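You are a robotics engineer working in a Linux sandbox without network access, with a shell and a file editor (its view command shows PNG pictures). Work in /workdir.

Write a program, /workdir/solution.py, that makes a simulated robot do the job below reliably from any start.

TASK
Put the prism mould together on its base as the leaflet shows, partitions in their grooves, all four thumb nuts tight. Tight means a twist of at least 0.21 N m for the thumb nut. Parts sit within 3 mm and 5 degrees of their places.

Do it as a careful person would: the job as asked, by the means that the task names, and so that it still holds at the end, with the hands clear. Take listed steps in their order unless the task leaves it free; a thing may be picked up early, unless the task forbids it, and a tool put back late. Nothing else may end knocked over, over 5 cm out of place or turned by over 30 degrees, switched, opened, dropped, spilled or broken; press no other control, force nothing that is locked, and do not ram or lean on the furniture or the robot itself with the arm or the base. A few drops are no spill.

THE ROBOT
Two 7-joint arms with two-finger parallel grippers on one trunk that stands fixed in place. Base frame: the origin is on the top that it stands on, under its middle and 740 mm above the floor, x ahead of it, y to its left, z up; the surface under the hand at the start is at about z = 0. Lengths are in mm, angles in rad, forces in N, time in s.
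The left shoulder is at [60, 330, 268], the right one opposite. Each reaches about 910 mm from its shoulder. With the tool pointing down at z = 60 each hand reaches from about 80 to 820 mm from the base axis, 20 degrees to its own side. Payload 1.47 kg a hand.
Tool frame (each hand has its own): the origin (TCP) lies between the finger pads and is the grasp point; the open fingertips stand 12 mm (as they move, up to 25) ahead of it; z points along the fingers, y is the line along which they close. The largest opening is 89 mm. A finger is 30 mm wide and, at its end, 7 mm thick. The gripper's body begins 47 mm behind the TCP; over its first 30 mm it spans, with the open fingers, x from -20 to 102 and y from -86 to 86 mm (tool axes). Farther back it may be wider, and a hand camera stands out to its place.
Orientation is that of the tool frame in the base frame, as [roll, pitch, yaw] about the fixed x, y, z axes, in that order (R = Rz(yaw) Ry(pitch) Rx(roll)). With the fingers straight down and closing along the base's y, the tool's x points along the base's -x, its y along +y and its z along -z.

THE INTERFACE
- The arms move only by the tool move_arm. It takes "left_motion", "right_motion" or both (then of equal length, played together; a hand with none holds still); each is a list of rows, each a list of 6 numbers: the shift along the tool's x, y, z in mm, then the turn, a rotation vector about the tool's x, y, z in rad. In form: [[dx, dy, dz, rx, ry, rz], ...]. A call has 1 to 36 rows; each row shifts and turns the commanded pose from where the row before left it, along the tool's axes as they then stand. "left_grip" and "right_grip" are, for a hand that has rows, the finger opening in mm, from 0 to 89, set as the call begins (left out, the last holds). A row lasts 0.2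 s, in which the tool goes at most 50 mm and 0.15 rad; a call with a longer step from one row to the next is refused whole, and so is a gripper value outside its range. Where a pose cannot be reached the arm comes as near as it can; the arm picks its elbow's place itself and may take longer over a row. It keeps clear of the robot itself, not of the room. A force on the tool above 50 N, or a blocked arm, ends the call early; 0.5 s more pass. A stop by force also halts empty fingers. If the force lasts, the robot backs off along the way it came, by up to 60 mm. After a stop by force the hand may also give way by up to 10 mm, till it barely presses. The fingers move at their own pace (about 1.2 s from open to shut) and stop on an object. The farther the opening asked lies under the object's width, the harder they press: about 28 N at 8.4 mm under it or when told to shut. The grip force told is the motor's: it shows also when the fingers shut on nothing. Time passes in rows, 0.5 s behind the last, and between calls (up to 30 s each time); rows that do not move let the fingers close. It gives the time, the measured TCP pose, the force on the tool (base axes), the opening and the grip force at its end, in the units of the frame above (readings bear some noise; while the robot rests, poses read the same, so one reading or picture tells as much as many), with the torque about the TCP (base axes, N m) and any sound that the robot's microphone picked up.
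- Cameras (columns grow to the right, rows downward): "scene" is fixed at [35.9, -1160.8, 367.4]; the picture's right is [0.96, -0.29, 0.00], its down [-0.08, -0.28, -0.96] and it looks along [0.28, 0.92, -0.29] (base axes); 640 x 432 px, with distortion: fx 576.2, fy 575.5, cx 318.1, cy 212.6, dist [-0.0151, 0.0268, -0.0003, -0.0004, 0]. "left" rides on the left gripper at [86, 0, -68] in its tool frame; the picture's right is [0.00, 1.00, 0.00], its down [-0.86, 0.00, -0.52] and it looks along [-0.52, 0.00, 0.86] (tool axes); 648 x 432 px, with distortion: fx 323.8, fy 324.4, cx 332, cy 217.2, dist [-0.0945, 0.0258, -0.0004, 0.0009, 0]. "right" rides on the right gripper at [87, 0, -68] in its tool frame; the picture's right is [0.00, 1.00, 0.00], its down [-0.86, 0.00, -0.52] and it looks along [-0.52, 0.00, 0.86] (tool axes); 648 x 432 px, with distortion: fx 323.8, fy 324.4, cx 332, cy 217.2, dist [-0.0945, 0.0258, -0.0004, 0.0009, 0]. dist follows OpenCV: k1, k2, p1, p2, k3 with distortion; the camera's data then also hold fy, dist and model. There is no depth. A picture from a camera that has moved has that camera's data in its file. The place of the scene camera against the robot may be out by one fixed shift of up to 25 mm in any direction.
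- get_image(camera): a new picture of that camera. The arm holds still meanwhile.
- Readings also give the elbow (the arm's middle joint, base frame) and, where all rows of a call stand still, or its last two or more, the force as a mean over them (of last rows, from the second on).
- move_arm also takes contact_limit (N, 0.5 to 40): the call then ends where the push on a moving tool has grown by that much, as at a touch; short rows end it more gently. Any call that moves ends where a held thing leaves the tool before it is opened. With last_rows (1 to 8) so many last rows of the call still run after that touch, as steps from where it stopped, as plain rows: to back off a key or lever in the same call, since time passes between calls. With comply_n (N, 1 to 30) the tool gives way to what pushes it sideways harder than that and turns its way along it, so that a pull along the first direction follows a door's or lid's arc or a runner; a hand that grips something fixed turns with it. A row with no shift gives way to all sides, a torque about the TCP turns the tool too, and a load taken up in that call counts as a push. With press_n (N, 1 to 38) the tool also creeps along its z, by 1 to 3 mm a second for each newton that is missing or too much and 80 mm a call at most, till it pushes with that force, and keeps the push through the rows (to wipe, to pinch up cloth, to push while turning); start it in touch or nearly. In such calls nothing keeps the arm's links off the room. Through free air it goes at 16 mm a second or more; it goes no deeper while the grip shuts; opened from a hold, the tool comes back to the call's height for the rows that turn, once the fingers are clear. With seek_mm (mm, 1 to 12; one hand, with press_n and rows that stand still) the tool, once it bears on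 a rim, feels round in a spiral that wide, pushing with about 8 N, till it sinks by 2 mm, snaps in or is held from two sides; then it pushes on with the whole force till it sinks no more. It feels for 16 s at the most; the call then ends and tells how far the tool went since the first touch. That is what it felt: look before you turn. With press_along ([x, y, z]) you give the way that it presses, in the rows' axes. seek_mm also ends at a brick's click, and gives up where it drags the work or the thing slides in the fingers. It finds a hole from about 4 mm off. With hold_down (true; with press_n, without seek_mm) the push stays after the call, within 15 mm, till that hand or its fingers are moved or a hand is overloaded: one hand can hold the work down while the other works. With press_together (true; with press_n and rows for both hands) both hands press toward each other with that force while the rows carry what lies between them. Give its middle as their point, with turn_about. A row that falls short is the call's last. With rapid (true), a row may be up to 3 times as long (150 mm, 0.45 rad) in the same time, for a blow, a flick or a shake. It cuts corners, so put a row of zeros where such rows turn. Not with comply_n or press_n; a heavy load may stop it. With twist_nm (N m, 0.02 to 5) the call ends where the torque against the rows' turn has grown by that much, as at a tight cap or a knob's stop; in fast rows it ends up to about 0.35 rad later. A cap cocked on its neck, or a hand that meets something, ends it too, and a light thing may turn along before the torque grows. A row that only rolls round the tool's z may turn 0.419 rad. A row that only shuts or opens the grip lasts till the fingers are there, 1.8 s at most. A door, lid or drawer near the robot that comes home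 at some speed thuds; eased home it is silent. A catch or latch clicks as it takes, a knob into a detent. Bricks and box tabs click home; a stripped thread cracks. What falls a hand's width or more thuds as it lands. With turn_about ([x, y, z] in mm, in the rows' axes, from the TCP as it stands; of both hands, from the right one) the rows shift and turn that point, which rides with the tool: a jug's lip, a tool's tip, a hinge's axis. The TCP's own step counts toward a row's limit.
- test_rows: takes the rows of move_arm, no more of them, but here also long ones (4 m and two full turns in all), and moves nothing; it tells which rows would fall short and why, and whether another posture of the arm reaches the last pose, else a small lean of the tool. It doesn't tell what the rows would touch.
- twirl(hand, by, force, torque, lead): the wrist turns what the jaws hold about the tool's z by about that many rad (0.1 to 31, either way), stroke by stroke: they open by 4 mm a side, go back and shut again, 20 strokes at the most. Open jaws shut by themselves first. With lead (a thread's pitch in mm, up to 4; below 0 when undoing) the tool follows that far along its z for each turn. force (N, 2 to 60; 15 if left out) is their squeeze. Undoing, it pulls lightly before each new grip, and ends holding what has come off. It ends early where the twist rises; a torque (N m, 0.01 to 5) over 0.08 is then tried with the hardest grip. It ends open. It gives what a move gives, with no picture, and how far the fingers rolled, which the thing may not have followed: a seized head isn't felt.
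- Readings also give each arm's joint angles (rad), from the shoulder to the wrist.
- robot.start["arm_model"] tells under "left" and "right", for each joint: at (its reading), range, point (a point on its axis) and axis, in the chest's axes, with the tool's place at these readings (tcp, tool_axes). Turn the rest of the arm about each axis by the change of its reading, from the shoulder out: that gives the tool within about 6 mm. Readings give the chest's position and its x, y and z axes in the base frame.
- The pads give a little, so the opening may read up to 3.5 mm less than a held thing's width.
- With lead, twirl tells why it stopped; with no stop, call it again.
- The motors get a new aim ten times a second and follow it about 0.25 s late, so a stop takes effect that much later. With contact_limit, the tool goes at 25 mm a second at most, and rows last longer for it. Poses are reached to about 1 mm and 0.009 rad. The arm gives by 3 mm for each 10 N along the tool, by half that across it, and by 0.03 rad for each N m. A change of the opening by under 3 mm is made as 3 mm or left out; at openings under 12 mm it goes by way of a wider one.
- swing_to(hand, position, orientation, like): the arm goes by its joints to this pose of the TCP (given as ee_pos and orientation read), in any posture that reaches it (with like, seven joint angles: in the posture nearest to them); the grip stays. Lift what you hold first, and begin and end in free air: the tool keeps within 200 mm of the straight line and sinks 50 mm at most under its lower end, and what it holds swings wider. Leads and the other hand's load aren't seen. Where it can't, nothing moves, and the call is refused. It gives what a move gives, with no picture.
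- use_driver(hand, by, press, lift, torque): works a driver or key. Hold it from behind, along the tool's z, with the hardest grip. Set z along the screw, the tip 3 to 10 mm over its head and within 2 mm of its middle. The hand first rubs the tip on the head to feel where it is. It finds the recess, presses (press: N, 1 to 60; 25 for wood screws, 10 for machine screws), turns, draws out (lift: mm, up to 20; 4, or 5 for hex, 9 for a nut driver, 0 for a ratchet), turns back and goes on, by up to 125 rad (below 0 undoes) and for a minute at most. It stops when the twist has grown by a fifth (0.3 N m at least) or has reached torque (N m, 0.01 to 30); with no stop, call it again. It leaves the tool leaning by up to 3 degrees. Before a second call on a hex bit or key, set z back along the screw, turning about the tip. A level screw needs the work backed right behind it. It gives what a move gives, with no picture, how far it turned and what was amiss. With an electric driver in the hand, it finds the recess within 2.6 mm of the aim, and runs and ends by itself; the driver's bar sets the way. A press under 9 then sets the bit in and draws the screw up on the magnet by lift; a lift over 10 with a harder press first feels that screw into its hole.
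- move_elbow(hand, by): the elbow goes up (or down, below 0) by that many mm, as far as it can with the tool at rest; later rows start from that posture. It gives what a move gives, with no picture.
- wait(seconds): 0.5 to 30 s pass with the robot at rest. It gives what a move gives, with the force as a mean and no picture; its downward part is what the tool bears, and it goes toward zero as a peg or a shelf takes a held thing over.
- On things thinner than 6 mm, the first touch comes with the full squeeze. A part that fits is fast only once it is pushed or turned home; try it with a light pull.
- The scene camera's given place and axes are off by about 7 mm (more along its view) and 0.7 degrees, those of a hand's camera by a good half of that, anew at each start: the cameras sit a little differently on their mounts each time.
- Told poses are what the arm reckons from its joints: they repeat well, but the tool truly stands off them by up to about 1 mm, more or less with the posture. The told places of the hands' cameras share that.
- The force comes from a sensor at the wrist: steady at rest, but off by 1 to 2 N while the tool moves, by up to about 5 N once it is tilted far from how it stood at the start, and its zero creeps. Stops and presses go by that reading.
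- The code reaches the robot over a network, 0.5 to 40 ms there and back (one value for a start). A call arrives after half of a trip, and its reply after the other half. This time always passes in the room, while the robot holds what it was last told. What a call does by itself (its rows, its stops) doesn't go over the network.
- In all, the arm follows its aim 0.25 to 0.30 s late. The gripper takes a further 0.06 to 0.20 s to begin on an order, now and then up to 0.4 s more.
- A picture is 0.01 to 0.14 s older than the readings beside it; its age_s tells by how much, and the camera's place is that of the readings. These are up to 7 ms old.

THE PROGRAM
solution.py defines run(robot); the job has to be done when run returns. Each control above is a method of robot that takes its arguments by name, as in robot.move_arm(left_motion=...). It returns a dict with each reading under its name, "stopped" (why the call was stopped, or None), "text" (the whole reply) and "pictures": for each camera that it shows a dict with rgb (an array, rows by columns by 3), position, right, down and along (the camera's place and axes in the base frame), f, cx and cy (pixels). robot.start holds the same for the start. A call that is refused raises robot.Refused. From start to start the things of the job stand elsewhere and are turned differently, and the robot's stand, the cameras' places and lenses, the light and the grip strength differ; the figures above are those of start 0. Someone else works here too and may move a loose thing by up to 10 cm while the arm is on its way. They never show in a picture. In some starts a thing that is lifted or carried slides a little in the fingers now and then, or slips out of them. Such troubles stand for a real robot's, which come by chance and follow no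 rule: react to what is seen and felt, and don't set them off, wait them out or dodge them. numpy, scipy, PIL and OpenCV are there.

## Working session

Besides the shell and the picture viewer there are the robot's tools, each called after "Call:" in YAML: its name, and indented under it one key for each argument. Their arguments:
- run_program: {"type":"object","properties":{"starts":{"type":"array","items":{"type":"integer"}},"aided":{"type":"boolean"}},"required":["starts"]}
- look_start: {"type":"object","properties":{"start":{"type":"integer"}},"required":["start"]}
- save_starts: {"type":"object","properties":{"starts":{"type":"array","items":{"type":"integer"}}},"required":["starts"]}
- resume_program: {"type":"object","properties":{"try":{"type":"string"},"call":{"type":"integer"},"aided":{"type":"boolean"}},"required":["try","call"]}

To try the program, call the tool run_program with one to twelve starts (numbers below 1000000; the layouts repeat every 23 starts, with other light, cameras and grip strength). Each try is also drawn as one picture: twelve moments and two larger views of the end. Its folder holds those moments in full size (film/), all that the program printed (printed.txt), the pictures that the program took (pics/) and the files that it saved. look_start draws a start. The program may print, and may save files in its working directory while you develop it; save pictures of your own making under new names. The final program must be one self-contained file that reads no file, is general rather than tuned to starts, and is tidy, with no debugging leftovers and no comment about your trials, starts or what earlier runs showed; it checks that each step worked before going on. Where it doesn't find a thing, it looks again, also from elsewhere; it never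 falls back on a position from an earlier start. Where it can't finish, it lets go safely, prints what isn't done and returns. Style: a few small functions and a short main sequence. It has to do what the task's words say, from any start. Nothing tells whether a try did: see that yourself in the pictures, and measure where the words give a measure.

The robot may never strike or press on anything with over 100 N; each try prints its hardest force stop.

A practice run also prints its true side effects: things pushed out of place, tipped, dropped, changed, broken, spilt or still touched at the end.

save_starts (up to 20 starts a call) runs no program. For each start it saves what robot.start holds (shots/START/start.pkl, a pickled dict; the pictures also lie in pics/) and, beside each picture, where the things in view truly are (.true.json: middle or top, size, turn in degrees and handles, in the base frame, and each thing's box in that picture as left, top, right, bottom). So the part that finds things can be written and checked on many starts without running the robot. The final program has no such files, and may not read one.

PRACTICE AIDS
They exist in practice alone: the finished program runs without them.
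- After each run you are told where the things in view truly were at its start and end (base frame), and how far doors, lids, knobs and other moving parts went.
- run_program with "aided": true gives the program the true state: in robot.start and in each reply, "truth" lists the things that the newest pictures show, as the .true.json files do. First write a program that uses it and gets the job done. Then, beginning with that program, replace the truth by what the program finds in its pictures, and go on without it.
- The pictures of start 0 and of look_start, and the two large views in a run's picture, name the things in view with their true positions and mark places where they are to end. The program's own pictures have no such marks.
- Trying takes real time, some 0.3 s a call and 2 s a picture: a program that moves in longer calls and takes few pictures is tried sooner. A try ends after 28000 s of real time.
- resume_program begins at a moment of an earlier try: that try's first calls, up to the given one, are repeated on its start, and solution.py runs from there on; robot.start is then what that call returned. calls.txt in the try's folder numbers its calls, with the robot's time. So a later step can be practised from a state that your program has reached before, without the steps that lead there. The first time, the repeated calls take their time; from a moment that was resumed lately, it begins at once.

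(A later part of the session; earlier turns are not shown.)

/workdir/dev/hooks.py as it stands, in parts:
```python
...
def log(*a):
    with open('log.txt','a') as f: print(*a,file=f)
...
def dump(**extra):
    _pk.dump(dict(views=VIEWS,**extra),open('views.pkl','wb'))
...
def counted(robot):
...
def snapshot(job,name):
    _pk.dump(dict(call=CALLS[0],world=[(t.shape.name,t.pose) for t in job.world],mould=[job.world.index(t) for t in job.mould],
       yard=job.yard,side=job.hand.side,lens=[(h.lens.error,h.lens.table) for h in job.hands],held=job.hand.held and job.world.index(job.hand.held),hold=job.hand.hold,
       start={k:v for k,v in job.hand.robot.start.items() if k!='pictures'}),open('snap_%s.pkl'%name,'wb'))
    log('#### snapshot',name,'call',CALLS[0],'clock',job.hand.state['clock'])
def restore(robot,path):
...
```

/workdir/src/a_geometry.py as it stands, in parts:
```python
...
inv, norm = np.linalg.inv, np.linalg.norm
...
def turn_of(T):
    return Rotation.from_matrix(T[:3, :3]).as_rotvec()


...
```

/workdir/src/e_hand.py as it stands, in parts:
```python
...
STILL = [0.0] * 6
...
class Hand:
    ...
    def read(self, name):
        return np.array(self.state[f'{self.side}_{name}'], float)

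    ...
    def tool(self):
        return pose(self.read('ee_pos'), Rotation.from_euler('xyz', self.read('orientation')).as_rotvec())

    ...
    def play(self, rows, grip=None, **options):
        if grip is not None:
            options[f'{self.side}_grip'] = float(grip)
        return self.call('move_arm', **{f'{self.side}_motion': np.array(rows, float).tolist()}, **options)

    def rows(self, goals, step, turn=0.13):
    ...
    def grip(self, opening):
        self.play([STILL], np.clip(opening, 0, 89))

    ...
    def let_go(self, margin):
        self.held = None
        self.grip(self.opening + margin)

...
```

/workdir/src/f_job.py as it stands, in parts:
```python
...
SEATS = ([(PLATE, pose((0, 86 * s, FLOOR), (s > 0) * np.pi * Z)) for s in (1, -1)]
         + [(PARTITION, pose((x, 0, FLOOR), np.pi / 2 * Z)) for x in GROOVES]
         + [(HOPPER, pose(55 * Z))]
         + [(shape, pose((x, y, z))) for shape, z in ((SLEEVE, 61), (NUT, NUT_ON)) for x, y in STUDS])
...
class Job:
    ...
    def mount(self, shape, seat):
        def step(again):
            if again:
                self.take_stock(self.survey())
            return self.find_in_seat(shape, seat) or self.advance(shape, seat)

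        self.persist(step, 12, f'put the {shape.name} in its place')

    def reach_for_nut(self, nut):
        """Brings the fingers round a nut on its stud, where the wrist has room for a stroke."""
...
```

```bash
cd /workdir; cat src/a_geometry.py src/b_shapes.py src/c_vision.py
```

```text
"""Puts the prism mould together: end plates, partitions, hopper, sleeves and thumb nuts."""
import collections
import functools
import itertools

import cv2
import numpy as np
from scipy.sparse.csgraph import shortest_path
from scipy.spatial import cKDTree
from scipy.spatial.transform import Rotation

# ---------------------------------------------------------------- geometry (mm, rad)

inv, norm = np.linalg.inv, np.linalg.norm
X, Y, Z = np.eye(3)


def pose(place=(0, 0, 0), turn=(0, 0, 0)):
    """The 4 x 4 pose at a place, turned by a rotation vector."""
    T = np.eye(4)
    T[:3, :3] = Rotation.from_rotvec(turn).as_matrix()
    T[:3, 3] = place
    return T


def apply(T, points):
    return points @ T[:3, :3].T + T[:3, 3]


def turn_of(T):
    return Rotation.from_matrix(T[:3, :3]).as_rotvec()


def wrapped(angle):
    return (angle + np.pi) % (2 * np.pi) - np.pi


def steps(a, b, spacing):
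    """Points from a to b, both included, at most `spacing` apart."""
    return np.linspace(a, b, int(np.ceil(norm(np.subtract(b, a)) / spacing)) + 1)


class Box:
    def __init__(self, xs, ys, zs):
        self.lo, self.hi = np.sort([xs, ys, zs]).T.astype(float)

    def distance(self, points):
        d = np.maximum(self.lo - points, points - self.hi)
        return norm(np.maximum(d, 0), axis=-1) + np.minimum(d.max(-1), 0)

    def crossed(self, points, rays):
        """Which of the stretches from the points along the rays pass through the solid."""
        rays = np.where(np.abs(rays) < 1e-9, 1e-9, rays)
        a, b = (self.lo - points) / rays, (self.hi - points) / rays
        return np.minimum(a, b).max(1).clip(0) < np.maximum(a, b).min(1).clip(None, 1)

    def edges(self, eye, spacing):
        """Points on the edges, each with the edge's direction."""
        for k, (i, j) in enumerate(((1, 2), (0, 2), (0, 1))):
            for a, b in itertools.product((self.lo, self.hi), repeat=2):
                n = max(1, round((self.hi[k] - self.lo[k]) / spacing))
                p = np.zeros((n, 3))
                p[:, k] = self.lo[k] + (self.hi[k] - self.lo[k]) * (np.arange(n) + 0.5) / n
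                p[:, i], p[:, j] = a[i], b[j]
                yield np.c_[p, np.tile(np.eye(3)[k], (n, 1))]


class Board:
    """A thin board that leans back, with the middle of its lower edge near the origin."""

    def __init__(self, width, height, slope):
        self.box, self.stance = Box((-width / 2, width / 2), (0, height), (-3, 0)), pose(5 * Z, slope * X)
        self.face = apply(self.stance, np.mgrid[-width / 2:width / 2:30j, 0:height:22j, :1].reshape(3, -1).T)
        self.lo, self.hi = self.face.min(0) - 3, self.face.max(0) + 3

    def distance(self, points):
        return self.box.distance(apply(inv(self.stance), points))

    def crossed(self, points, rays):
        return self.box.crossed(apply(inv(self.stance), points), rays @ self.stance[:3, :3])

    def edges(self, eye, spacing):
        for e in self.box.edges(eye, 2 * spacing):
            yield np.c_[apply(self.stance, e[:, :3]), e[:, 3:] @ self.stance[:3, :3].T]


class Tube:
    """An upright cylinder with a bore."""

    def __init__(self, x, y, radius, zs, bore=0.0):
        self.middle, self.radius, self.bore = np.array([x, y, 0.0]), radius, bore
        self.lo, self.hi = np.array([x - radius, y - radius, zs[0]]), np.array([x + radius, y + radius, zs[1]])

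    def distance(self, points):
        r, z = norm((points - self.middle)[..., :2], axis=-1), points[..., 2]
        d = np.stack([np.maximum(r - self.radius, self.bore - r), np.maximum(self.lo[2] - z, z - self.hi[2])], -1)
        return norm(np.maximum(d, 0), axis=-1) + np.minimum(d.max(-1), 0)

    def crossed(self, points, rays):
        rays = np.where(np.abs(rays) < 1e-9, 1e-9, rays)
        a, b = (self.lo[2] - points[:, 2]) / rays[:, 2], (self.hi[2] - points[:, 2]) / rays[:, 2]
        first, last = np.minimum(a, b).clip(0), np.maximum(a, b).clip(None, 1)
        p, d = (points - self.middle)[:, :2], rays[:, :2]
        nearest = np.clip(-(p * d).sum(1) / (d * d).sum(1), first, last)
        off = [norm(p + t[:, None] * d, axis=1) for t in (nearest, first, last)]
        return (first < last) & (off[0] < self.radius) & (np.maximum(off[1], off[2]) > self.bore + 0.05)

    def edges(self, eye, spacing):
        for r, z in itertools.product({self.radius, self.bore} - {0}, (self.lo[2], self.hi[2])):
            a = np.linspace(0, 2 * np.pi, max(12, int(9 * r / spacing)), endpoint=False)
            yield np.c_[self.middle[:2] + r * np.c_[np.cos(a), np.sin(a)], z + 0 * a, -np.sin(a), np.cos(a), 0 * a]
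        x, y, _ = eye - self.middle
        if np.hypot(x, y) > 2 * self.radius:
            z = steps(self.lo[2] + 1.5, self.hi[2] - 1.5, spacing)[:, None]
            for a in np.arctan2(y, x) + np.array([-1, 1]) * np.arccos(self.radius / np.hypot(x, y)):
                yield np.c_[self.middle + self.radius * np.array([np.cos(a), np.sin(a), 0]) + z * Z, 0 * z + Z]


def downward(heading, lean=0.0, place=(0, 0, 0)):
    """A tool pose with the fingers down and the camera looking along `heading`; `lean` raises the camera."""
    return pose(place, heading * Z) @ pose(turn=lean * Y) @ pose(turn=np.pi * Y)


def moved(T, shift):
    return pose(shift) @ T


def between(A, B, count):
    """`count` poses on the straight way from A to B, with B but without A."""
    turn = turn_of(inv(A) @ B)
    return [moved(A, s * (B - A)[:3, 3]) @ pose(turn=s * turn) for s in np.arange(1, count + 1) / count]


# ---------------------------------------------------------------- the parts

class Shape:
    """A kind of thing, made of solids. Its origin is the middle of its underside."""

    def __init__(self, name, solids, colour=None, tops_only=True):
        self.name, self.solids, self.colour, self.tops_only = name, solids, colour, tops_only
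        lo, hi = np.min([s.lo for s in solids], 0), np.max([s.hi for s in solids], 0)
        self.bounds, self.height = Box(*np.c_[lo, hi]), hi[2]
        self.cloud = np.vstack([e[:, :3] for s in solids for e in s.edges(1e4 * X, 8)])

    def distance(self, points):
        return np.min([s.distance(points) for s in self.solids], 0)

    def crossed(self, points, rays):
        hit = self.bounds.crossed(points, rays)
        if hit.any():
            hit[hit] = np.any([s.crossed(points[hit], rays[hit]) for s in self.solids], 0)
        return hit

    def edges(self, eye, upright):
        """The edge points that show well in a picture, without the seams between solids."""
        found = []
        for solid in self.solids:
            e = np.vstack(list(solid.edges(eye, 2.5)))
            if self.tops_only and upright:
                e = e[(e[:, 2] > solid.hi[2] - 0.01) | ((e[:, 5] > 0.5) & (solid.hi[2] - solid.lo[2] > 50))]
            for other in self.solids:
                if other is not solid:
                    e = e[other.distance(e[:, :3]) > 0.5]
            found.append(e)
        return np.vstack(found)


class Thing:
    def __init__(self, shape, T):
        self.shape, self.pose = shape, T

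    @property
    def place(self):
        return self.pose[:3, 3]

    @property
    def upright(self):
        return self.pose[2, 2] > 0.8


FLOOR, STUD_TOP = 15, 102
STUDS = [(96, 86), (-96, 86), (-96, -86), (96, -86)]
GROOVES = (-75, -25, 25, 75)
RIBS = np.reshape([-88] + [x + side for x in GROOVES for side in (-5.5, 5.5)] + [88], (-1, 2))

BASE = Shape('base', [Box((-117.8, 117.8), (-105.8, 105.8), (3, FLOOR))]
             + [Tube(x, y, 4, (FLOOR, STUD_TOP - 0.6)) for x, y in STUDS], 'dark', tops_only=False)
PLATE = Shape('end plate', [Box((-88, 88), (-5.9, 2), (0, 40))] + [Box(xs, (2, 5.9), (0, 40)) for xs in RIBS]
              + [Tube(x, 0, 8.8, zs, bore) for x in (-96, 96) for zs, bore in (((0, 39), 4.5), ((39, 40), 5.5))],
              'steel')
PARTITION = Shape('partition', [Box((-82.9, 82.9), (-4.9, 4.9), (0, 40))], 'steel')
HOPPER = Shape('hopper', [Box((x - 3, x + 3), (-80, 80), (0, 25)) for x in GROOVES]
               + [Box((-78, 78), (80 * s, 85 * s), (0, 25)) for s in (-1, 1)]
               + [Box((-86, 86), (80 * s, 92 * s), (0, 6)) for s in (-1, 1)]
               + [Tube(x, y, 10.9, (0, 6), 4.6) for x, y in STUDS], 'yellow')
SLEEVE = Shape('sleeve', [Tube(0, 0, 8.9, (0, 26), 4.4)], 'black', tops_only=False)
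NUT = Shape('thumb nut', [Tube(0, 0, 13.7, (0, 16), 4.2)], 'brass', tops_only=False)
LEAFLET = Shape('leaflet', [Board(420, 300, np.pi / 3)], 'paper', tops_only=False)
LEAFLET.cloud = LEAFLET.solids[0].face
COLUMN = Shape('column', [Tube(0, 0, 64, (0, 14)), Tube(0, 0, 52, (14, 320))])
CAMERA = np.array([87, 0, -68])

# How a part rests on a level surface when it has fallen over.
LYING = {PLATE: [pose((0, 20 * s, 8.8), s * np.pi / 2 * X) for s in (1, -1)],
         PARTITION: [pose((0, 20, 4.9), np.pi / 2 * X)],
         SLEEVE: [pose((13, 0, 8.9), -np.pi / 2 * Y)],
         NUT: [pose((8, 0, 13.7), -np.pi / 2 * Y)]}


def fingertip(opening):
    """How far the fingertips stand ahead of the TCP; their links swing forward as they close."""
    return np.sqrt(55 ** 2 - (opening / 2 - 9) ** 2) - 30.5


def fingers(opening):
    tip, half, solids = fingertip(opening), opening / 2, []
    for s in (-1, 1):
        solids += [Box((-15, 15), (s * half, s * (half + 7)), (tip - 17, tip)),
                   Box((-15, 15), (s * half, s * (half + 13)), (tip - 50, tip - 17)),
                   Box((-16, 16), (s * (half + 2), s * (half + 26)), (tip - 62, tip - 42)),
                   Box((-20, 20), (s * (half + 5), s * (half + 45)), (tip - 95, tip - 57))]
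    return Shape('fingers', solids)


@functools.cache
def gripper(opening):
    return Shape('gripper', fingers(opening).solids + [
        Box((-43, 43), (-60, 60), (-160, -65)), Box((60, 108), (-26, 26), (-110, -51)), Box((30, 95), (-15, 15), (-160, -80))])


# ---------------------------------------------------------------- seeing

def pixels(image, uv):
    uv = uv.astype(np.float32)
    return cv2.remap(image, uv[..., 0], uv[..., 1], cv2.INTER_LINEAR)


class View:
    """A picture of a hand's camera. `lens.error` corrects the camera's told place."""

    def __init__(self, picture, lens, fingers):
        self.data, self.lens, self.fingers = picture, lens, fingers
        axes = np.array([picture['right'], picture['down'], picture['along']]).T
        self.told = pose(picture['position'], Rotation.from_matrix(axes).as_rotvec())
        self.image = cv2.GaussianBlur(picture['rgb'].astype(np.float32), (0, 0), 0.6)
        self.grain = np.median(norm(self.image[2:] - self.image[:-2], axis=2)) / 2

    @property
    def camera(self):
        return self.told @ self.lens.error

    def project(self, points):
        """The pixels of points given in the base frame; far off the picture for those out of view."""
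        p = apply(inv(self.camera), points)
        k1, k2, p1, p2, k3 = self.data['dist']
        x, y = np.clip(np.moveaxis(p[..., :2] / np.maximum(p[..., 2:], 1e-3), -1, 0), -1.6, 1.6)
        r = x * x + y * y
        bend = 1 + r * (k1 + r * (k2 + r * k3))
        return np.stack([self.data['f'] * (x * bend + 2 * p1 * x * y + p2 * (r + 2 * x * x)) + self.data['cx'],
                         self.data['fy'] * (y * bend + 2 * p2 * x * y + p1 * (r + 2 * y * y)) + self.data['cy']], -1)

    def edges(self, thing, world):
        """The edge points of a thing (its own frame) that this view should show."""
        eye = self.camera[:3, 3]
        e = thing.shape.edges(apply(inv(thing.pose), eye), thing.upright)
        uv = self.project(apply(thing.pose, e[:, :3]))
        e = e[((uv > 5) & (uv < np.array(self.image.shape[1::-1]) - 6)).all(1)]
        for other in [self.fingers, thing] + [t for t in world if t is not thing]:
            p = apply(inv(other.pose) @ thing.pose, e[:, :3])
            rays = apply(inv(other.pose), eye) - p
            e = e[~other.shape.crossed(p + 0.4 * rays / norm(rays, axis=1)[:, None], rays)]
        return e

    def trace(self, points, directions, reach):
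        """Looks across each expected edge for the real one: the normals, offsets (px) and weights."""
        uv = self.project(points)
        along = self.project(points + 0.1 * directions) - uv
        along /= norm(along, axis=1)[:, None] + 1e-12
        normal = along[:, ::-1] * (1, -1)
        offsets = np.arange(-reach - 1, reach + 1.1, 0.5)
        line = uv[:, None] + offsets[:, None] * normal[:, None]
        profile = sum(pixels(self.image, line + k * along[:, None]) for k in (-1, 0, 1)) / 3
        slope = norm(profile[:, 2:] - profile[:, :-2], axis=2)
        before, peak, after = slope[:, :-2], slope[:, 1:-1], slope[:, 2:]
        strength = np.clip(peak - 2 * self.grain - 1, 0, None) * (peak > before) * (peak >= after)
        merit = strength / (strength + 15) * np.exp(-0.5 * (offsets[2:-2] / reach) ** 2)
        best = np.arange(len(uv)), merit.argmax(1)
        bend = np.minimum(before - 2 * peak + after, -1e-6)[best]
        offset = offsets[2:-2][best[1]] + np.clip(0.25 * (before - after)[best] / bend, -0.3, 0.3)
        return normal, offset, strength[best] / (strength[best] + 8)

    def colour(self, name, known):
        """How much each pixel looks like a material (0 to 1), and which pixels no known thing explains."""
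        image = cv2.GaussianBlur(self.image, (0, 0), 0.7) + 8
        blue = np.log(image[..., 2] / image[..., 0])
        light = np.log(image[..., :2].mean(2))
        free = np.ones(blue.shape, np.float32)
        for thing in [self.fingers] + list(known):
            for solid in thing.shape.solids:
                points = apply(thing.pose, np.vstack(list(solid.edges(1e4 * X, 15)))[:, :3])
                uv = self.project(points[apply(inv(self.camera), points)[:, 2] > 20])
                if len(uv):
                    cv2.fillConvexPoly(free, cv2.convexHull(uv.round().astype(np.int32)), 0)
        blue, light = blue - self.lens.table[0], light - self.lens.table[1]
        cue = {'paper': (blue - 0.04) / 0.08, 'steel': (blue - 0.08) / 0.16, 'yellow': (-blue - 0.15) / 0.25,
               'brass': np.maximum((-blue - 0.12) / 0.2, (light - 0.3) / 0.2),
               'dark': (-light - 0.25) / 0.25,
               'black': (-light - 0.55) / 0.35}[name]
        return cue.clip(0, 1) * free, free


class Lens:
    """What is learnt about a hand's camera: the error of its mount, and how it shows the table's colour."""

    def __init__(self):
        self.error, self.table = np.eye(4), None

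    def learn_table(self, views):
        image = np.vstack([cv2.blur(v.image, (7, 7))[:260:4, ::4].reshape(-1, 3) for v in views]) + 8
        blue, light = np.log(image[:, 2] / image[:, 0]), np.log(image[:, :2].mean(1))
        warm = blue < np.percentile(blue, 25) + 0.06
        self.table = np.median(blue[warm]), np.median(light[warm])


STANDING = (6, 6, 0.4, 0.002, 0.002, 0.08)


def fit(things, views, world, spread=STANDING, frame=None, reach=6, lens=None):
    """Moves the things as one until their edges lie on those in the views; gives the share of edges that do.

    `spread` is how far they may be off (shift, turn) in `frame`. With `lens`, its error is fitted too.
    """
    if frame is None:
        frame = things[0].pose if things[0].upright else pose(things[0].place)
    spread = np.r_[spread, [4] * 3, [0.012] * 3] if lens else np.array(spread, float)
    total, share = np.zeros(len(spread)), 0.0
    schedule = [r for r in (reach, reach, 0.7 * reach, 0.5 * reach, 0.3 * reach) if r > 2.5] + [2.5, 2, 1.5, 1.5]
    for count, reach in enumerate(schedule):
        if count in (0, len(schedule) - 3):
            marks = [(view, thing, view.edges(thing, world)) for view in views for thing in things]
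            marks = [mark for mark in marks if len(mark[2])]
            if sum(len(mark[2]) for mark in marks) < 12:
                return 0.0
        rows, offsets, weights = [], [], []
        for view, thing, edges in marks:
            points = apply(thing.pose, edges[:, :3])
            normal, offset, weight = view.trace(points, edges[:, 3:] @ thing.pose[:3, :3].T, reach)
            uv = view.project(points)
            gain = np.stack([((view.project(points + 0.01 * d) - uv) * normal).sum(1) / 0.01 for d in (X, Y, Z)], 1)
            columns = []
            for sign, F in ((1, frame), (-1, view.camera))[:len(spread) // 6]:
                g = sign * gain @ F[:3, :3]
                columns += [g, np.cross(apply(inv(F), points), g)]
            rows.append(np.hstack(columns) * spread), offsets.append(offset), weights.append(weight)
        J, offset, weight = np.vstack(rows), np.concatenate(offsets), np.concatenate(weights)
        change = np.zeros(len(spread))
        for _ in range(5):
            w = weight / (1 + ((offset - J @ change) / (0.3 * reach)) ** 2)
            change = np.linalg.solve((J.T * w) @ J + np.eye(len(spread)), (J.T * w) @ offset - total)
        share = np.mean((np.abs(offset - J @ change) < 1) * np.minimum(1, 3 * weight))
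        total, change = total + change, change * spread
        for thing in things:
            thing.pose = frame @ pose(change[:3], change[3:6]) @ inv(frame) @ thing.pose
        if lens:
            lens.error = lens.error @ pose(change[6:9], change[9:])
    return share


def pattern(shape, stance, cell):
    """Points (x, y, z, weight) on a shape's top, weighted up, and just around it, weighted down."""
    lo, hi = apply(stance, shape.cloud).min(0) - 33, apply(stance, shape.cloud).max(0) + 33
    x, y = (a.ravel() for a in np.meshgrid(np.arange(lo[0], hi[0], cell / 2), np.arange(lo[1], hi[1], cell / 2)))
    if shape is LEAFLET:
        points = np.c_[x, y, np.round(y / 50) * 50 * np.sqrt(3) + 5]
        level = (np.abs(y - np.round(y / 50) * 50) < 5) & (y > -10) & (y < 125)
        inside = level & (np.abs(x) < 205) & (y > 0)
        around = (level & (np.abs(x) > 215)) | ((y < -5) & (y > -24))
    else:
        z = 1.55 * stance[2, 3] or (FLOOR if shape is BASE else shape.height)
        points = np.c_[x, y, z + 0 * x]
        gap = shape.distance(apply(inv(stance), points - 0.3 * Z))
        inside, around = gap < 0, (gap > 0.5 * cell) & (gap < 3 * cell)
        if shape is SLEEVE:
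            around = (gap > 8) & (gap < 16)
    return np.vstack([np.c_[points[m], np.full(m.sum(), sign / m.sum())] for m, sign in ((inside, 1), (around, -1))])


def candidates(shape, stance, views, known, middle, radius, count):
    """The likeliest poses of a shape that rests within a radius of a place, by its colour, with their scores."""
    cell = {BASE: 4, LEAFLET: 8}.get(shape, 2)
    template = pattern(shape, stance, cell)
    half = int(norm(template[:, :2], axis=1).max() / cell) + 2
    axis = np.arange(-radius // cell - half, radius // cell + half + 1) * cell
    grid = np.stack(np.meshgrid(middle[0] + axis, middle[1] + axis, middle[2:]), -1)[:, :, 0]
    colours = [np.dstack(view.colour(shape.colour, known)) for view in views]
    maps = {}
    for z in np.unique(template[:, 2]):
        seen = sum(pixels(colour, view.project(grid + z * Z)) for view, colour in zip(views, colours))
        maps[z] = seen[..., 0] / np.maximum(seen[..., 1], 1)
    yaws = np.arange(0, (1 + (shape is LEAFLET)) * np.pi, 1.7 / half)
    best, best_yaw = np.full(grid.shape[:2], -1.0), np.zeros(grid.shape[:2])
    for yaw in yaws[:1] if shape in (SLEEVE, NUT) and not stance[2, 3] else yaws:
        score = 0
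        for z, image in maps.items():
            level = template[template[:, 2] == z]
            kernel = np.zeros((2 * half + 1,) * 2, np.float32)
            index = np.round(apply(pose(turn=yaw * Z), level[:, :3])[:, 1::-1] / cell).astype(int) + half
            np.add.at(kernel, tuple(index.T), level[:, 3])
            score = score + cv2.filter2D(image, -1, kernel, borderType=cv2.BORDER_CONSTANT)
        best_yaw[score > best], best = yaw, np.maximum(best, score)
    best[norm((grid - middle)[..., :2], axis=-1) > radius] = -1
    found = []
    while len(found) < count and best.max() > 0.25:
        peak = np.unravel_index(best.argmax(), best.shape)
        found.append((best[peak], pose(grid[peak], best_yaw[peak] * Z) @ stance))
        best[shape.bounds.distance(apply(inv(found[-1][1]), grid)) < 7] = -1
    return found


def confirm(thing, views, world):
    """Fits a thing to views from afar, and tells whether they show it: the more over 0.6, the surer."""
    reach = max(3.0, 1500 / norm(views[0].camera[:3, 3] - thing.place)) * (1 + 2 * (thing.shape is LEAFLET))
    share = fit([thing], views, world, reach=reach)
    count = sum(len(view.edges(thing, world)) for view in views)
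    return share * count / (count + 25)


def detect(shape, views, world, middle, radius, count):
    """Up to `count` things of a shape that stand or lie near a place and that the known things don't explain."""
    found = []
    for stance in [pose()] + LYING.get(shape, []):
        for _, T in candidates(shape, stance, views, world, middle, radius, count + 6):
            guesses = [T]
            if shape in (SLEEVE, NUT):
                guesses += [moved(T, 4.5 * way) for way in (X, Y, -X, -Y)]
            elif shape is PLATE and not stance[2, 3]:
                guesses += [T @ pose(turn=np.pi * Z)]
            found += [(confirm(thing, views, world), thing) for thing in (Thing(shape, guess) for guess in guesses)]
    things = []
    for sureness, thing in sorted(found, key=lambda f: -f[0]):
        if sureness > 0.6 and len(things) < count and all(overlap(thing, other) < 1.5 for other in world + things):
            things.append(thing)
    return things


def overlap(a, b):
    """How deep two things would lie in each other; -50 where they are far apart."""
    points = apply(inv(b.pose) @ a.pose, np.vstack([a.shape.cloud, 0.75 * a.shape.cloud + 0.125 * a.shape.height * Z]))
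    points = points[b.shape.bounds.distance(points) < 50]
    return -b.shape.distance(points).min() if len(points) else -50
```

```bash
cd /workdir; cat dev/hooks.py dev/run_a.py dev/run_r.py dev/res.sh dev/off.py dev/fake.py build.py show.py; ls runs | tail -30
```

```text
import pickle as _pk, time as _tm, zlib as _zl
np.set_printoptions(suppress=True, linewidth=200, precision=2)
VIEWS=[]
def log(*a):
    with open('log.txt','a') as f: print(*a,file=f)
_look=Hand.look
def look2(self):
    v=_look(self); v.no=len(VIEWS)
    VIEWS.append(dict(pic=v.data,side=self.side,tool=self.tool,opening=self.opening,error=self.lens.error.copy(),table=self.lens.table,clock=self.state['clock'],
        world=[(t.shape.name,t.pose.copy()) for t in self.world if t.shape.name!='gripper'],held=self.held and self.world.index(self.held)))
    return v
Hand.look=look2
_sd=Hand.swing_directly
def sd2(self,q,*a):
    c=self.state['clock']; q0=self.read('joint angles'); ok=_sd(self,q,*a)
    log('   swing',self.side,'ok' if ok else 'REFUSED',q,self.tool[:3,3].round(),'dev %.2f'%np.abs(self.read('joint angles')-q).max(),'dq %.2f t %.1f'%(np.abs(q-q0).max(),self.state['clock']-c)); return ok
Hand.swing_directly=sd2
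def dump(**extra):
    _pk.dump(dict(views=VIEWS,**extra),open('views.pkl','wb'))
def note(*a):
    out=[]; a=list(a)
    while a:
        x=a.pop(0)
        if getattr(x,'shape',None)==(4,4) and a and getattr(a[0],'shape',None)==(4,4):
            y=a.pop(0); d=inv(x)@y; out.append('D%s r%s'%(np.round(d[:3,3],2),np.round(turn_of(d)*1000,1)))
        elif isinstance(x,(float,np.floating)): out.append('%.2f'%x)
        else: out.append(str(x))
    log('[v%d c%d]'%(len(VIEWS)-1,CALLS[0]),*out)
CALLS=[0]
def counted(robot):
    class R:
        def __getattr__(s,n):
            f=getattr(robot,n)
            if n in ('start','Refused'): return f
            def g(*a,**k):
                r=f(*a,**k); CALLS[0]+=1; return r
            return g
    return R()
def snapshot(job,name):
    _pk.dump(dict(call=CALLS[0],world=[(t.shape.name,t.pose) for t in job.world],mould=[job.world.index(t) for t in job.mould],
       yard=job.yard,side=job.hand.side,lens=[(h.lens.error,h.lens.table) for h in job.hands],held=job.hand.held and job.world.index(job.hand.held),hold=job.hand.hold,
       start={k:v for k,v in job.hand.robot.start.items() if k!='pictures'}),open('snap_%s.pkl'%name,'wb'))
    log('#### snapshot',name,'call',CALLS[0],'clock',job.hand.state['clock'])
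def restore(robot,path):
    S=_pk.load(open(path,'rb')); SH={s.name:s for s in globals().values() if isinstance(s,Shape)}
    for k,v in S['start'].items(): robot.start.setdefault(k,v)
    now=dict(robot.start); 
    for k in ('arm_model','chest axes','chest position'): robot.start[k]=S['start'][k]
    job=Job(robot); job.world[:]=[Thing(SH[n],T) for n,T in S['world']]; job.mould=[job.world[k] for k in S['mould']]; job.base=job.mould[0]
    for h,(e,t) in zip(job.hands,S['lens']): h.lens.error,h.lens.table=e,t
    job.yard=S['yard'] if 'yard' in S else cv2.convexHull(np.float32([p[:2] for p in S['homes']])); job.hand=[h for h in job.hands if h.side==S['side']][0]
    if S['held']: job.hand.held,job.hand.hold=job.world[S['held']],S['hold']
    CALLS[0]=S['call']; job.hand.play([STILL])
    return job
TIGHTEN=True
def go(job,first):
    t=_tm.time()
    try:
        if first is None: job.get_bearings()
        for k,(shape,seat) in list(enumerate(SEATS))[first or 0:]:
            snapshot(job,str(k))
            job.mount(shape,seat)
            if shape is NUT and TIGHTEN: job.tighten(job.mould[-1])
        print('DONE')
    except Trouble as e: print('GAVE UP',e)
    finally: dump(); print('real %.0f s'%(_tm.time()-t))
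def run(robot): go(Job(counted(robot)),None)
def run(robot):
    job=restore(counted(robot),'/workdir/runs/025_start9/snap_t.pkl'); hand=job.hand
    def sweep(n,step):
        out=[]
        for j in range(n):
            hand.play([[0,0,0,0,0,step]]); out.append('%.2f/%.1f'%(hand.read('moment')[2],hand.opening))
        print(step,hand.read('grip_force'),' '.join(out))
    def regrip():
        hand.grip(36); hand.play([[0,0,0,0,0,-.3]]*5); hand.grip(0)
    print(hand.read('moment'))
    regrip(); sweep(16,0.04)
    hand.grip(36); hand.play([[0,0,0,0,0,-.3]]*4)
    r=hand.call('twirl',hand=hand.side,by=2,force=15,torque=0.33); print(r['text'][:420])
    hand.grip(0); sweep(8,0.04); hand.grip(36); hand.grip(0); sweep(16,-0.03)
    hand.grip(36); hand.move(moved(hand.tool, 60 * Z))
#!/bin/bash
# res.sh run snapshot first  -> builds a resuming solution and prints the call number
cd /workdir
echo "def run(robot): go(restore(counted(robot),'/workdir/runs/$1/snap_$2.pkl'),${3:-$2})" > dev/run_r.py
python3 build.py dev/hooks.py dev/run_a.py dev/run_r.py && python3 -c "import solution" && grep "snapshot $2 " runs/$1/log.txt
"""offline helpers: exec the src files and rebuild views"""
import glob,pickle,json,sys,time
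exec(''.join(open(f).read() for f in sorted(glob.glob('/workdir/src/*.py'))))
np.set_printoptions(suppress=True, linewidth=200, precision=2)
SH={s.name:s for s in globals().values() if isinstance(s,Shape)}
def load(d):
    D=pickle.load(open(f'/workdir/runs/{d}/views.pkl','rb')); lens={'left':Lens(),'right':Lens()}; V=[]
    for r in D['views']:
        v=View(r['pic'],lens[r['side']],Thing(fingers(r['opening']),r['tool'])); v.rec=r; v.side=r['side']; V.append(v)
    return D,V
def draw(view,things,world=None,scale=1,box=None,col=(255,0,0)):
    im=view.data['rgb'].copy()
    x0,y0=(0,0) if box is None else box[:2]
    if box is not None: im=im[box[1]:box[3],box[0]:box[2]]
    im=cv2.resize(im,None,fx=scale,fy=scale,interpolation=cv2.INTER_CUBIC)
    for t in things:
        e=view.edges(t,things if world is None else world)
        if len(e)==0: continue
        uv=(view.project(apply(t.pose,e[:,:3]))-(x0,y0)+0.5)*scale-0.5
        for p in uv: cv2.circle(im,tuple(np.round(p*16).astype(int)),10,col,-1,cv2.LINE_AA,4)
    return im
def save(name,ims,cols=2):
    if not isinstance(ims,list): ims=[ims]
    ims=[np.dstack([(i*255).clip(0,255)]*3).astype(np.uint8) if i.ndim==2 else i for i in ims]
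    h=max(i.shape[0] for i in ims); w=max(i.shape[1] for i in ims); cols=min(cols,len(ims)); rows=-(-len(ims)//cols)
    M=np.zeros((h*rows,w*cols,3),np.uint8)
    for k,i in enumerate(ims): M[k//cols*h:k//cols*h+i.shape[0],k%cols*w:k%cols*w+i.shape[1]]=i
    cv2.imwrite('/workdir/v/'+name+'.png',M[...,::-1])
def truth(start):
    out={}
    for f in glob.glob(f'/workdir/shots/{start%23}/pics/*.true.json'):
        for t in json.load(open(f))['things']: out[(t['name'],tuple(t['centre']))]=t
    return list(out.values())
def calibrated(d):
    D,V=load(d); lens=V[-1].lens; base=Thing(BASE,D['base']); lens.learn_table(V)
    base.pose=pose(base.place*(1,1,0),turn_of(base.pose)*Z)
    for reach in (10,4): fit([base],V,[base],(8,8,1,.0003,.0003,.05),reach=reach,lens=lens)
    world=[Thing(COLUMN,pose((60,y,0))) for y in (330,-330)]+[Thing(COLUMN,pose()),base]
    return D,V,base,world
def scene(v):
    """things as known when view v was taken"""
    v.lens.error=v.rec['error']; v.lens.table=v.rec['table']
    W=[Thing(SH[n],T.copy()) for n,T in v.rec['world']]
    return W, (W[v.rec['held']] if v.rec['held'] else None)
"""kinematic stand-in for the robot, for testing the planning offline"""
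exec(open('/workdir/dev/off.py').read())
class _tm: time=staticmethod(time.time)
def note(*a): pass
class Refused(Exception): pass
class Fake:
    Refused=Refused
    def __init__(s,start):
        s.start=start; s.arm={k:Arm(start,k) for k in ('left','right')}
        s.q={k:np.array(start[k+'_joint angles'],float) for k in s.arm}; s.w={k:89. for k in s.arm}; s.clock=0; s.width=lambda side:0; s.path=[]
    def T(s,k): return s.arm[k].forward(s.q[k][None])[0][0]
    def reply(s,stopped=None):
        r=dict(stopped=stopped,text='',clock=s.clock)
        for k in s.arm:
            T=s.T(k); r.update({k+'_ee_pos':T[:3,3],k+'_orientation':Rotation.from_matrix(T[:3,:3]).as_euler('xyz'),k+'_joint angles':s.q[k],k+'_gripper_width':s.w[k],k+'_wrist_force':np.zeros(3),k+'_moment':np.zeros(3),k+'_grip_force':0})
        return r
    def follow(s,k,rows):
        T,q,a=s.T(k),s.q[k][None],s.arm[k]; ok=True
        for r in rows:
            T=T@pose(r[:3],r[3:]); q,good=a.solve(q,T[None],5)
            for _ in range(40):
                if a.slack(q)[0]>0: break
                q,good=a.solve(np.clip(q,a.low+.03,a.high-.03),T[None],2)
            ok&=bool(good[0]) and a.slack(q)[0]>0
        return q[0],ok
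    def move_arm(s,**kw):
        for k in s.arm:
            if k+'_motion' in kw:
                assert len(kw[k+'_motion'])<=36
                s.q[k],ok=s.follow(k,kw[k+'_motion']); s.clock+=0.2*len(kw[k+'_motion'])+.5
                if k+'_grip' in kw: s.w[k]=max(kw[k+'_grip'],s.width(k) if kw[k+'_grip']==0 else 0)
                if not ok: return s.reply('blocked')
        return s.reply()
    def test_rows(s,**kw):
        k=next(iter(kw))[:-7]; return dict(text='ok' if s.follow(k,kw[k+'_motion'])[1] else 'fall short')
    def swing_to(s,hand,like,**kw):
        s.clock+=1+np.abs(s.q[hand]-like).max(); s.q[hand]=np.array(like); s.path.append(s.T(hand)[:3,3].round()); return s.reply()
def fake(run,name):
    S=pickle.load(open(f'/workdir/runs/{run}/snap_{name}.pkl','rb')); robot=Fake(S['start']); job=Job(robot)
    job.world[:]=[Thing(SH[n],T) for n,T in S['world']]; job.mould=[job.world[k] for k in S['mould']]; job.base=job.mould[0]
    job.yard=cv2.convexHull(np.float32([t.place[:2] for t in job.world if t.shape in (BASE,*GRASPS)]))
    job.hand=[h for h in job.hands if h.side==S['side']][0]
    return job,robot
import traceback
def blind():
    g=globals(); g['fit']=lambda *a,**k:1.0; g['see_slide']=lambda *a:None; g['print']=lambda *a,**k:None
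    Hand.look=lambda s:None; Job.take_stock=lambda s,v:None; Job.find_in_seat=lambda *a:False
    def survey(s): s.hand.look_at(s.base.place+(0,0,0),440); return []
    Job.survey=survey
    def seated(s,thing,T,view): thing.pose=T; s.mould.append(thing); return True
    Job.is_seated=seated
    cl=Hand.clasp
    def clasp(s,thing,grasp): s.robot.width=lambda side:grasp.width; cl(s,thing,grasp)
    Hand.clasp=clasp
    lo=Hand.lower
    def lower(s,height,limit):
        if s.held: height=max(height,s.tool[2,3]-apply(s.held.pose,s.held.shape.cloud)[:,2].min()) 
        return lo(s,height,limit)
    Hand.lower=lower
    def note(*a):
        if a[0]=='TROUBLE': EV.append('!'+str(a[1])+'@'+'<'.join(f.name for f in traceback.extract_tb(a[1].__traceback__)[:0:-1][:3]))
        if a[0]=='drag': EV.append('drag%d%s'%(a[2],a[4][:2]))
        if a[0]=='trip': EV.append(a[1][0]+'%.2f'%a[5])
    g['note']=note
EV=[]
def say(*a): sys.stdout.write(' '.join(map(str,a))+'\n'); sys.stdout.flush()
import sys,glob
src=''.join(open(f).read() for f in sorted(glob.glob('/workdir/src/*.py')))
for extra in sys.argv[1:]: src+='\n\n'+open(extra).read()
open('/workdir/solution.py','w').write(src)
exec(open('dev/off.py').read())
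# show.py run views(comma) [scale] [box] [raw]
D,V=load(sys.argv[1]); sc=float(sys.argv[3]) if len(sys.argv)>3 else 1
box=eval(sys.argv[4]) if len(sys.argv)>4 else None; raw=len(sys.argv)>5
ims=[]
for k in eval('['+sys.argv[2]+']'):
    W,h=scene(V[k]); im=draw(V[k],[] if raw else [t for t in W if t.shape is not COLUMN],W,sc,box)
    cv2.putText(im,str(k),(5,20),0,.7,(0,255,0),2); ims.append(im)
save('a',ims,max(1,1400//ims[0].shape[1]))
021_start5
022_start5
023_start1
023_start14
023_start17
023_start2
023_start4
023_start6
023_start7
023_start9
024_start1
024_start10
024_start12
024_start17
024_start2
024_start4
024_start7
024_start9
025_start9
026_start9
027_start10
027_start12
027_start15
027_start16
027_start18
027_start19
027_start2
027_start21
027_start22
027_start3
```

```bash
cd /workdir; for s in 2 10 19 21 22 18 12 3; do echo == $s; grep -nE "stroke|snug|TROUBLE|tight" runs/027_start$s/log.txt | cut -c1-260 | tail -22; done
```

```text
== 2
98:[v33 c172] TROUBLE the partition slipped out of the fingers [405.  55. 105.] 283.40 
208:[v69 c383] TROUBLE the right hand didn't get there (None) [ 216. -230.  118.] 606.20 
211:[v71 c403] TROUBLE the right hand didn't get there (None) [ 219. -230.  118.] 639.70 
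214:[v73 c427] TROUBLE the right hand didn't get there (None) [ 216. -232.  116.] 682.80 
== 10
212:[v67 c379] TROUBLE the right hand didn't get there (None) [ 218. -281.  119.] 590.20 
215:[v69 c411] TROUBLE the right hand didn't get there (None) [ 221. -280.  118.] 652.30 
218:[v71 c431] TROUBLE the right hand didn't get there (None) [ 218. -278.  115.] 685.30 
== 19
94:[v34 c176] TROUBLE the partition is not where it was [455. -84. 101.] 296.10 
228:[v74 c418] TROUBLE the right hand didn't get there (None) [ 230. -277.  120.] 679.70 
233:[v76 c440] TROUBLE the right hand didn't get there (None) [ 215. -279.  118.] 721.50 
236:[v77 c461] stroke True 3.10 [ 0.2 -0.6 -0.3] [ 0.02  0.01 -0.01]
237:[v77 c485] snug [0.   0.03 0.02 0.03 0.04 0.02 0.03 0.03 0.03 0.03 0.03 0.03 0.03 0.04 0.03 0.04 0.03 0.03 0.03 0.03 0.04 0.03]
238:[v78 c555] TROUBLE the right hand didn't get there (None) [ 225. -280.  116.] 867.00 
== 21
190:[v60 c336] TROUBLE the right hand didn't get there (None) [ 220. -281.  120.] 535.60 
193:[v61 c381] stroke False -0.16 [0.9 2.8 0. ] [ 0.04 -0.03  0.01]
194:[v61 c385] stroke True -0.38 [ 0.5  0.4 -0.1] [-0.12 -0.06 -0.06]
195:[v61 c400] snug [0.   0.1  0.15 0.14 0.06 0.02 0.16 0.18 0.24 0.27 0.31 0.29 0.37]
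214:[v67 c451] TROUBLE the right hand didn't get there (None) [ 224. -459.  120.] 741.40 
217:[v68 c472] stroke True 3.53 [ 1.1 -0.6 -0.3] [-0.02  0.03 -0.03]
218:[v68 c496] snug [0.   0.03 0.04 0.04 0.02 0.03 0.03 0.03 0.03 0.03 0.03 0.03 0.03 0.04 0.04 0.03 0.03 0.03 0.03 0.03 0.04 0.04]
219:[v69 c574] TROUBLE the right hand didn't get there (None) [ 224. -466.  118.] 876.90 
222:[v70 c611] stroke True 5.96 [ 0.  -1.8 -0.2] [-0.07  0.15 -0.2 ]
223:[v70 c621] snug [0.   0.09 0.06 0.02 0.15 0.22 0.28 0.33]
== 22
195:[v60 c377] stroke True -0.47 [-0.1 -0.6  0. ] [-0.11  0.02 -0.12]
196:[v60 c386] snug [0.   0.13 0.06 0.25 0.27 0.3  0.33]
213:[v66 c433] TROUBLE the right hand didn't get there (None) [ 226. -459.  118.] 724.00 
216:[v67 c478] stroke True 1.38 [ 0.7 -0.4 -0.3] [ 0.1   0.07 -0.03]
217:[v67 c502] snug [ 0.    0.02  0.01 -0.01  0.02  0.03  0.03 -0.02  0.03 -0.04 -0.02  0.02  0.02 -0.   -0.03  0.02 -0.04  0.02 -0.02  0.01  0.02  0.02]
218:[v68 c568] TROUBLE the right hand didn't get there (None) [ 223. -468.  198.] 907.60 
== 18
52:[v23 c107] TROUBLE the end plate slipped out of the fingers [146. -94. 115.] 184.60 
97:[v40 c186] TROUBLE the partition slipped out of the fingers [ 375. -142.  107.] 299.70 
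154:[v61 c288] TROUBLE the hopper slipped out of the fingers [ 324. -634.  108.] 440.00 
260:[v92 c525] stroke False -0.23 [-0.3 -1.4  0.1] [ 0.06 -0.03  0.  ]
261:[v92 c529] stroke True -0.31 [-0.5  1.   1.5] [-0.3   0.03  0.06]
262:[v92 c543] snug [0.   0.26 0.27 0.25 0.21 0.16 0.13 0.09 0.16 0.23 0.3  0.35]
280:[v98 c587] TROUBLE the right hand didn't get there (None) [ 234. -465.  120.] 943.30 
283:[v99 c608] stroke True 4.35 [-1.3  0.6  0.3] [ 0.   -0.01 -0.03]
284:[v99 c632] snug [0.   0.02 0.01 0.03 0.02 0.02 0.02 0.02 0.02 0.02 0.02 0.02 0.01 0.01 0.02 0.02 0.02 0.02 0.02 0.02 0.02 0.02]
285:[v100 c710] TROUBLE the right hand didn't get there (None) [ 225. -466.  118.] 1081.90 
288:[v101 c755] stroke True 6.49 [-0.5  0.   0.3] [ 0.07 -0.01 -0.07]
289:[v101 c766] snug [0.   0.11 0.06 0.06 0.16 0.16 0.2  0.25 0.33]
== 12
94:[v33 c164] TROUBLE the partition slipped out of the fingers [458. -32. 163.] 270.40 
123:[v45 c220] TROUBLE the hopper is not where it was [ 334. -641.   90.] 352.80 
185:[v66 c325] TROUBLE the sleeve slipped out of the fingers [ 497. -664.  162.] 513.20 
256:[v94 c503] TROUBLE the right hand didn't get there (None) [ 218. -282.  117.] 806.60 
259:[v95 c536] stroke False -0.00 [ 4.2 18.1  0. ] [ 0.33 -0.12  0.01]
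260:[v96 c539] TROUBLE the right hand didn't get there (None) [ 220. -282.  114.] 881.10 
263:[v97 c552] stroke False -0.79 [-0.5  3.8 -0.2] [ 0.01  0.   -0.01]
264:[v97 c556] stroke True -0.98 [ 0.9 -0.6  0.4] [-0.24  0.01 -0.11]
265:[v97 c574] snug [0.   0.2  0.16 0.19 0.27 0.31 0.25 0.25 0.19 0.16 0.1  0.06 0.   0.16 0.3  0.4 ]
283:[v102 c621] stroke True 5.04 [-1.  -0.1 -0.2] [ 0.04 -0.1  -0.02]
284:[v102 c645] snug [ 0.    0.02  0.03  0.02  0.02  0.03  0.03  0.02 -0.02  0.03  0.04  0.03  0.02  0.03  0.03  0.03  0.02  0.01  0.03  0.04  0.04  0.03]
285:[v103 c731] TROUBLE the right hand didn't get there (None) [ 222. -468.  202.] 1108.80 
288:[v104 c778] stroke True 6.26 [-0.7  0.5  0.2] [-0.01 -0.08 -0.16]
289:[v104 c786] snug [0.   0.14 0.19 0.25 0.18 0.35]
== 3
104:[v33 c171] TROUBLE the partition slipped out of the fingers [406. -83. 107.] 270.20 
165:[v54 c279] TROUBLE the sleeve sits badly in the fingers [ 525. -659.   35.] 435.10 
237:[v78 c431] TROUBLE the right hand didn't get there (None) [ 219. -281.  117.] 682.80 
240:[v79 c472] stroke False -0.47 [ 1.2 -0.9 -3.9] [ 0.17  0.05 -0.02]
241:[v79 c476] stroke True -0.75 [ 0.6 -1.5 -0.1] [ 0.12  0.1  -0.1 ]
242:[v79 c486] snug [0.   0.18 0.23 0.18 0.04 0.28 0.22 0.42]
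262:[v85 c535] TROUBLE the right hand didn't get there (None) [ 228. -457.  121.] 866.00 
265:[v86 c552] stroke True 5.50 [-0.1 -1.5  0.2] [0.18 0.04 0.02]
266:[v86 c576] snug [0.   0.02 0.01 0.02 0.03 0.03 0.02 0.03 0.01 0.02 0.02 0.04 0.03 0.03 0.04 0.05 0.04 0.04 0.04 0.04 0.05 0.05]
267:[v87 c654] TROUBLE the right hand didn't get there (None) [ 224. -466.  119.] 989.30 
268:[v88 c658] TROUBLE the right hand didn't get there (None) [ 222. -468.  175.] 992.80 
```

```bash
cd /workdir; sed -n 196,215p runs/027_start2/log.txt | cut -c1-300; sed -n 365,430p runs/027_start2/calls.txt | cut -c1-250; ls runs/027_start2
```

```text
[v64 c345] gripped 27.20 25.7 [-0.1  0.6 -0.1] D[ 0.26 -0.55 -0.34] r[0.5 3.9 0.2]
[v65 c346] held 0.54 D[-0.31 -0.35 -0.07] r[0.4 3.7 0.2] -0.36 27.20
[v66 c350] slide [np.float32(0.59), np.float32(0.17), np.float32(0.14), np.float32(0.26), np.float32(0.22)] D[-0.01  0.14  0.7 ] r[0. 0. 0.]
[v66 c350] mould 0.89 D[-0.04  0.63  0.22] r[-0.   0.1 -0.7]
[v66 c351] aimed D[-0.26 -0.3   0.04] r[-8.4 -2.   1.2] [-0.2  0.  -0.7] [ 0.   -0.05  0.01]
[v66 c352] level 2.50 False D[-0.08 -0.2  -0.26] r[-7.4 -4.   1.2] -0.20 [-0.1 -0.1 -0.9] [ 0.01 -0.02  0.01]
[v66 c353] level 5.50 False D[-0.18 -0.02  0.54] r[-8.4 -4.   1.2] 0.00 [ 0.1  0.6 -0.7] [-0.05 -0.08  0.01]
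[v66 c354] felt [ 0.37 -0.07  0.94] [-0.2  0.5  0.1] [-0.06 -0.05  0.01]
[v67 c358] mould 0.90 D[ 0.26 -0.17 -0.21] r[0.1 0.1 0.3]
[v67 c358] placed [0.79 0.73 0.37] D[ 0.56 -0.16  0.02] r[ 0. -0.  0.]
   swing right ok [ 2.2  -0.89 -0.99  2.46  2.41 -1.35 -2.04] [ 257. -201.  210.] dev 0.03 dq 1.17 t 2.3
[v68 c364] mould 0.89 D[-0.56  0.39  0.13] r[0.  0.  2.9]
[v69 c383] TROUBLE the right hand didn't get there (None) [ 216. -230.  118.] 606.20 
   swing right ok [ 2.19 -0.89 -0.99  2.46  2.41 -1.35 -2.05] [ 258. -202.  210.] dev 0.02 dq 0.13 t 0.9
[v70 c392] mould 0.91 D[-0.05  0.1  -0.  ] r[ 0.  -0.   0.6]
[v71 c403] TROUBLE the right hand didn't get there (None) [ 219. -230.  118.] 639.70 
   swing right ok [ 2.19 -0.89 -0.99  2.45  2.41 -1.35 -2.05] [ 257. -202.  210.] dev 0.02 dq 0.09 t 0.9
[v72 c412] mould 0.91 D[ 0.12 -0.17  0.08] r[ 0.   0.  -0.3]
[v73 c427] TROUBLE the right hand didn't get there (None) [ 216. -232.  116.] 682.80 
365 558.5 s move_arm
366 560.5 s move_arm
367 562.4 s move_arm
368 565.7 s move_arm
369 566.7 s move_arm
370 571.7 s move_arm
371 572.8 s move_arm
372 576.2 s move_arm
373 577.8 s move_arm
374 582.7 s move_arm
375 583.9 s move_arm
376 587.8 s move_arm
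377 589.4 s move_arm
378 594.3 s move_arm
379 595.7 s move_arm
380 599.8 s move_arm
381 601.2 s move_arm
382 606.2 s move_arm
383 606.2 s get_image
384 607.2 s move_arm
385 608.4 s move_arm
386 609.7 s move_arm
387 610.9 s move_arm
388 612.5 s move_arm
389 613.4 s swing_to
390 613.5 s test_rows
391 614.6 s move_arm
392 614.7 s get_image
393 615.8 s move_arm
394 617.7 s move_arm
395 619.1 s move_arm
396 622.1 s move_arm
397 623.6 s move_arm
398 628.6 s move_arm
399 630.0 s move_arm
400 633.3 s move_arm
401 634.7 s move_arm
402 639.7 s move_arm
403 639.7 s get_image
404 640.7 s move_arm
405 641.9 s move_arm
406 643.2 s move_arm
407 644.4 s move_arm
408 646.0 s move_arm
409 646.9 s swing_to
410 646.9 s test_rows
411 648.1 s move_arm
412 648.1 s get_image
413 649.2 s move_arm
414 651.2 s move_arm
415 652.6 s move_arm
416 655.1 s move_arm
417 656.1 s move_arm
418 661.1 s move_arm
419 662.2 s move_arm
420 664.8 s move_arm
421 666.2 s move_arm
422 671.1 s move_arm
423 672.5 s move_arm
424 676.3 s move_arm
425 677.9 s move_arm
426 682.8 s move_arm
427 682.9 s get_image
calls.txt
film
film.png
log.txt
pics
printed.txt
snap_0.pkl
snap_1.pkl
snap_10.pkl
snap_11.pkl
snap_2.pkl
snap_3.pkl
snap_4.pkl
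snap_5.pkl
snap_6.pkl
snap_7.pkl
snap_8.pkl
snap_9.pkl
solution.py
views.pkl
```

```bash
cd /workdir; grep "snapshot" runs/027_start2/log.txt | tail -2; cat > dev/run_r.py <<'E'
def run(robot):
    job=restore(counted(robot),'/workdir/runs/027_start2/snap_11.pkl'); hand=job.hand
    try:
        job.mount(*SEATS[11]); snapshot(job,'t'); nut=job.mould[-1]
        job.reach_for_nut(nut); start=hand.tool
        def st(tag,r=None):
            d=inv(start)@hand.tool
            log('%-9s'%tag,(hand.tool-start)[:3,3].round(1),'tilt',(np.cross(hand.tool[:3,2],start[:3,2])*1000).round(),'roll %.2f'%turn_of(d)[2],hand.read('joint angles'),'F',hand.read('wrist_force'),'%.1f'%hand.opening,'t %.1f'%hand.state['clock'], '' if r is None else r['text'][:r['text'].find('clock')][:200].replace('\n',' '))
        log(hand.arm.low,hand.arm.high)
        st('start')
        for k in range(6):
            hand.grip(0); st('grip')
            st('roll',hand.play([[0,0,0,0,0,.27]]*10+[STILL]*(k>=2),twist_nm=.12))
            hand.let_go(9); st('open')
            if k<4:
                st('move',hand.play(hand.rows([start],35)+[STILL]))
            else:
                a=turn_of(inv(start)@hand.tool)[2]
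                st('back',hand.play([[0,0,0,0,0,-a/7]]*7))
            st('fix',hand.play(hand.rows([start],35)+[STILL]))
    finally: dump()
E
python3 build.py dev/hooks.py dev/run_a.py dev/run_r.py && python3 -c "import solution"
```

```text
#### snapshot 10 call 309 clock 476.3
#### snapshot 11 call 335 clock 515.4
```

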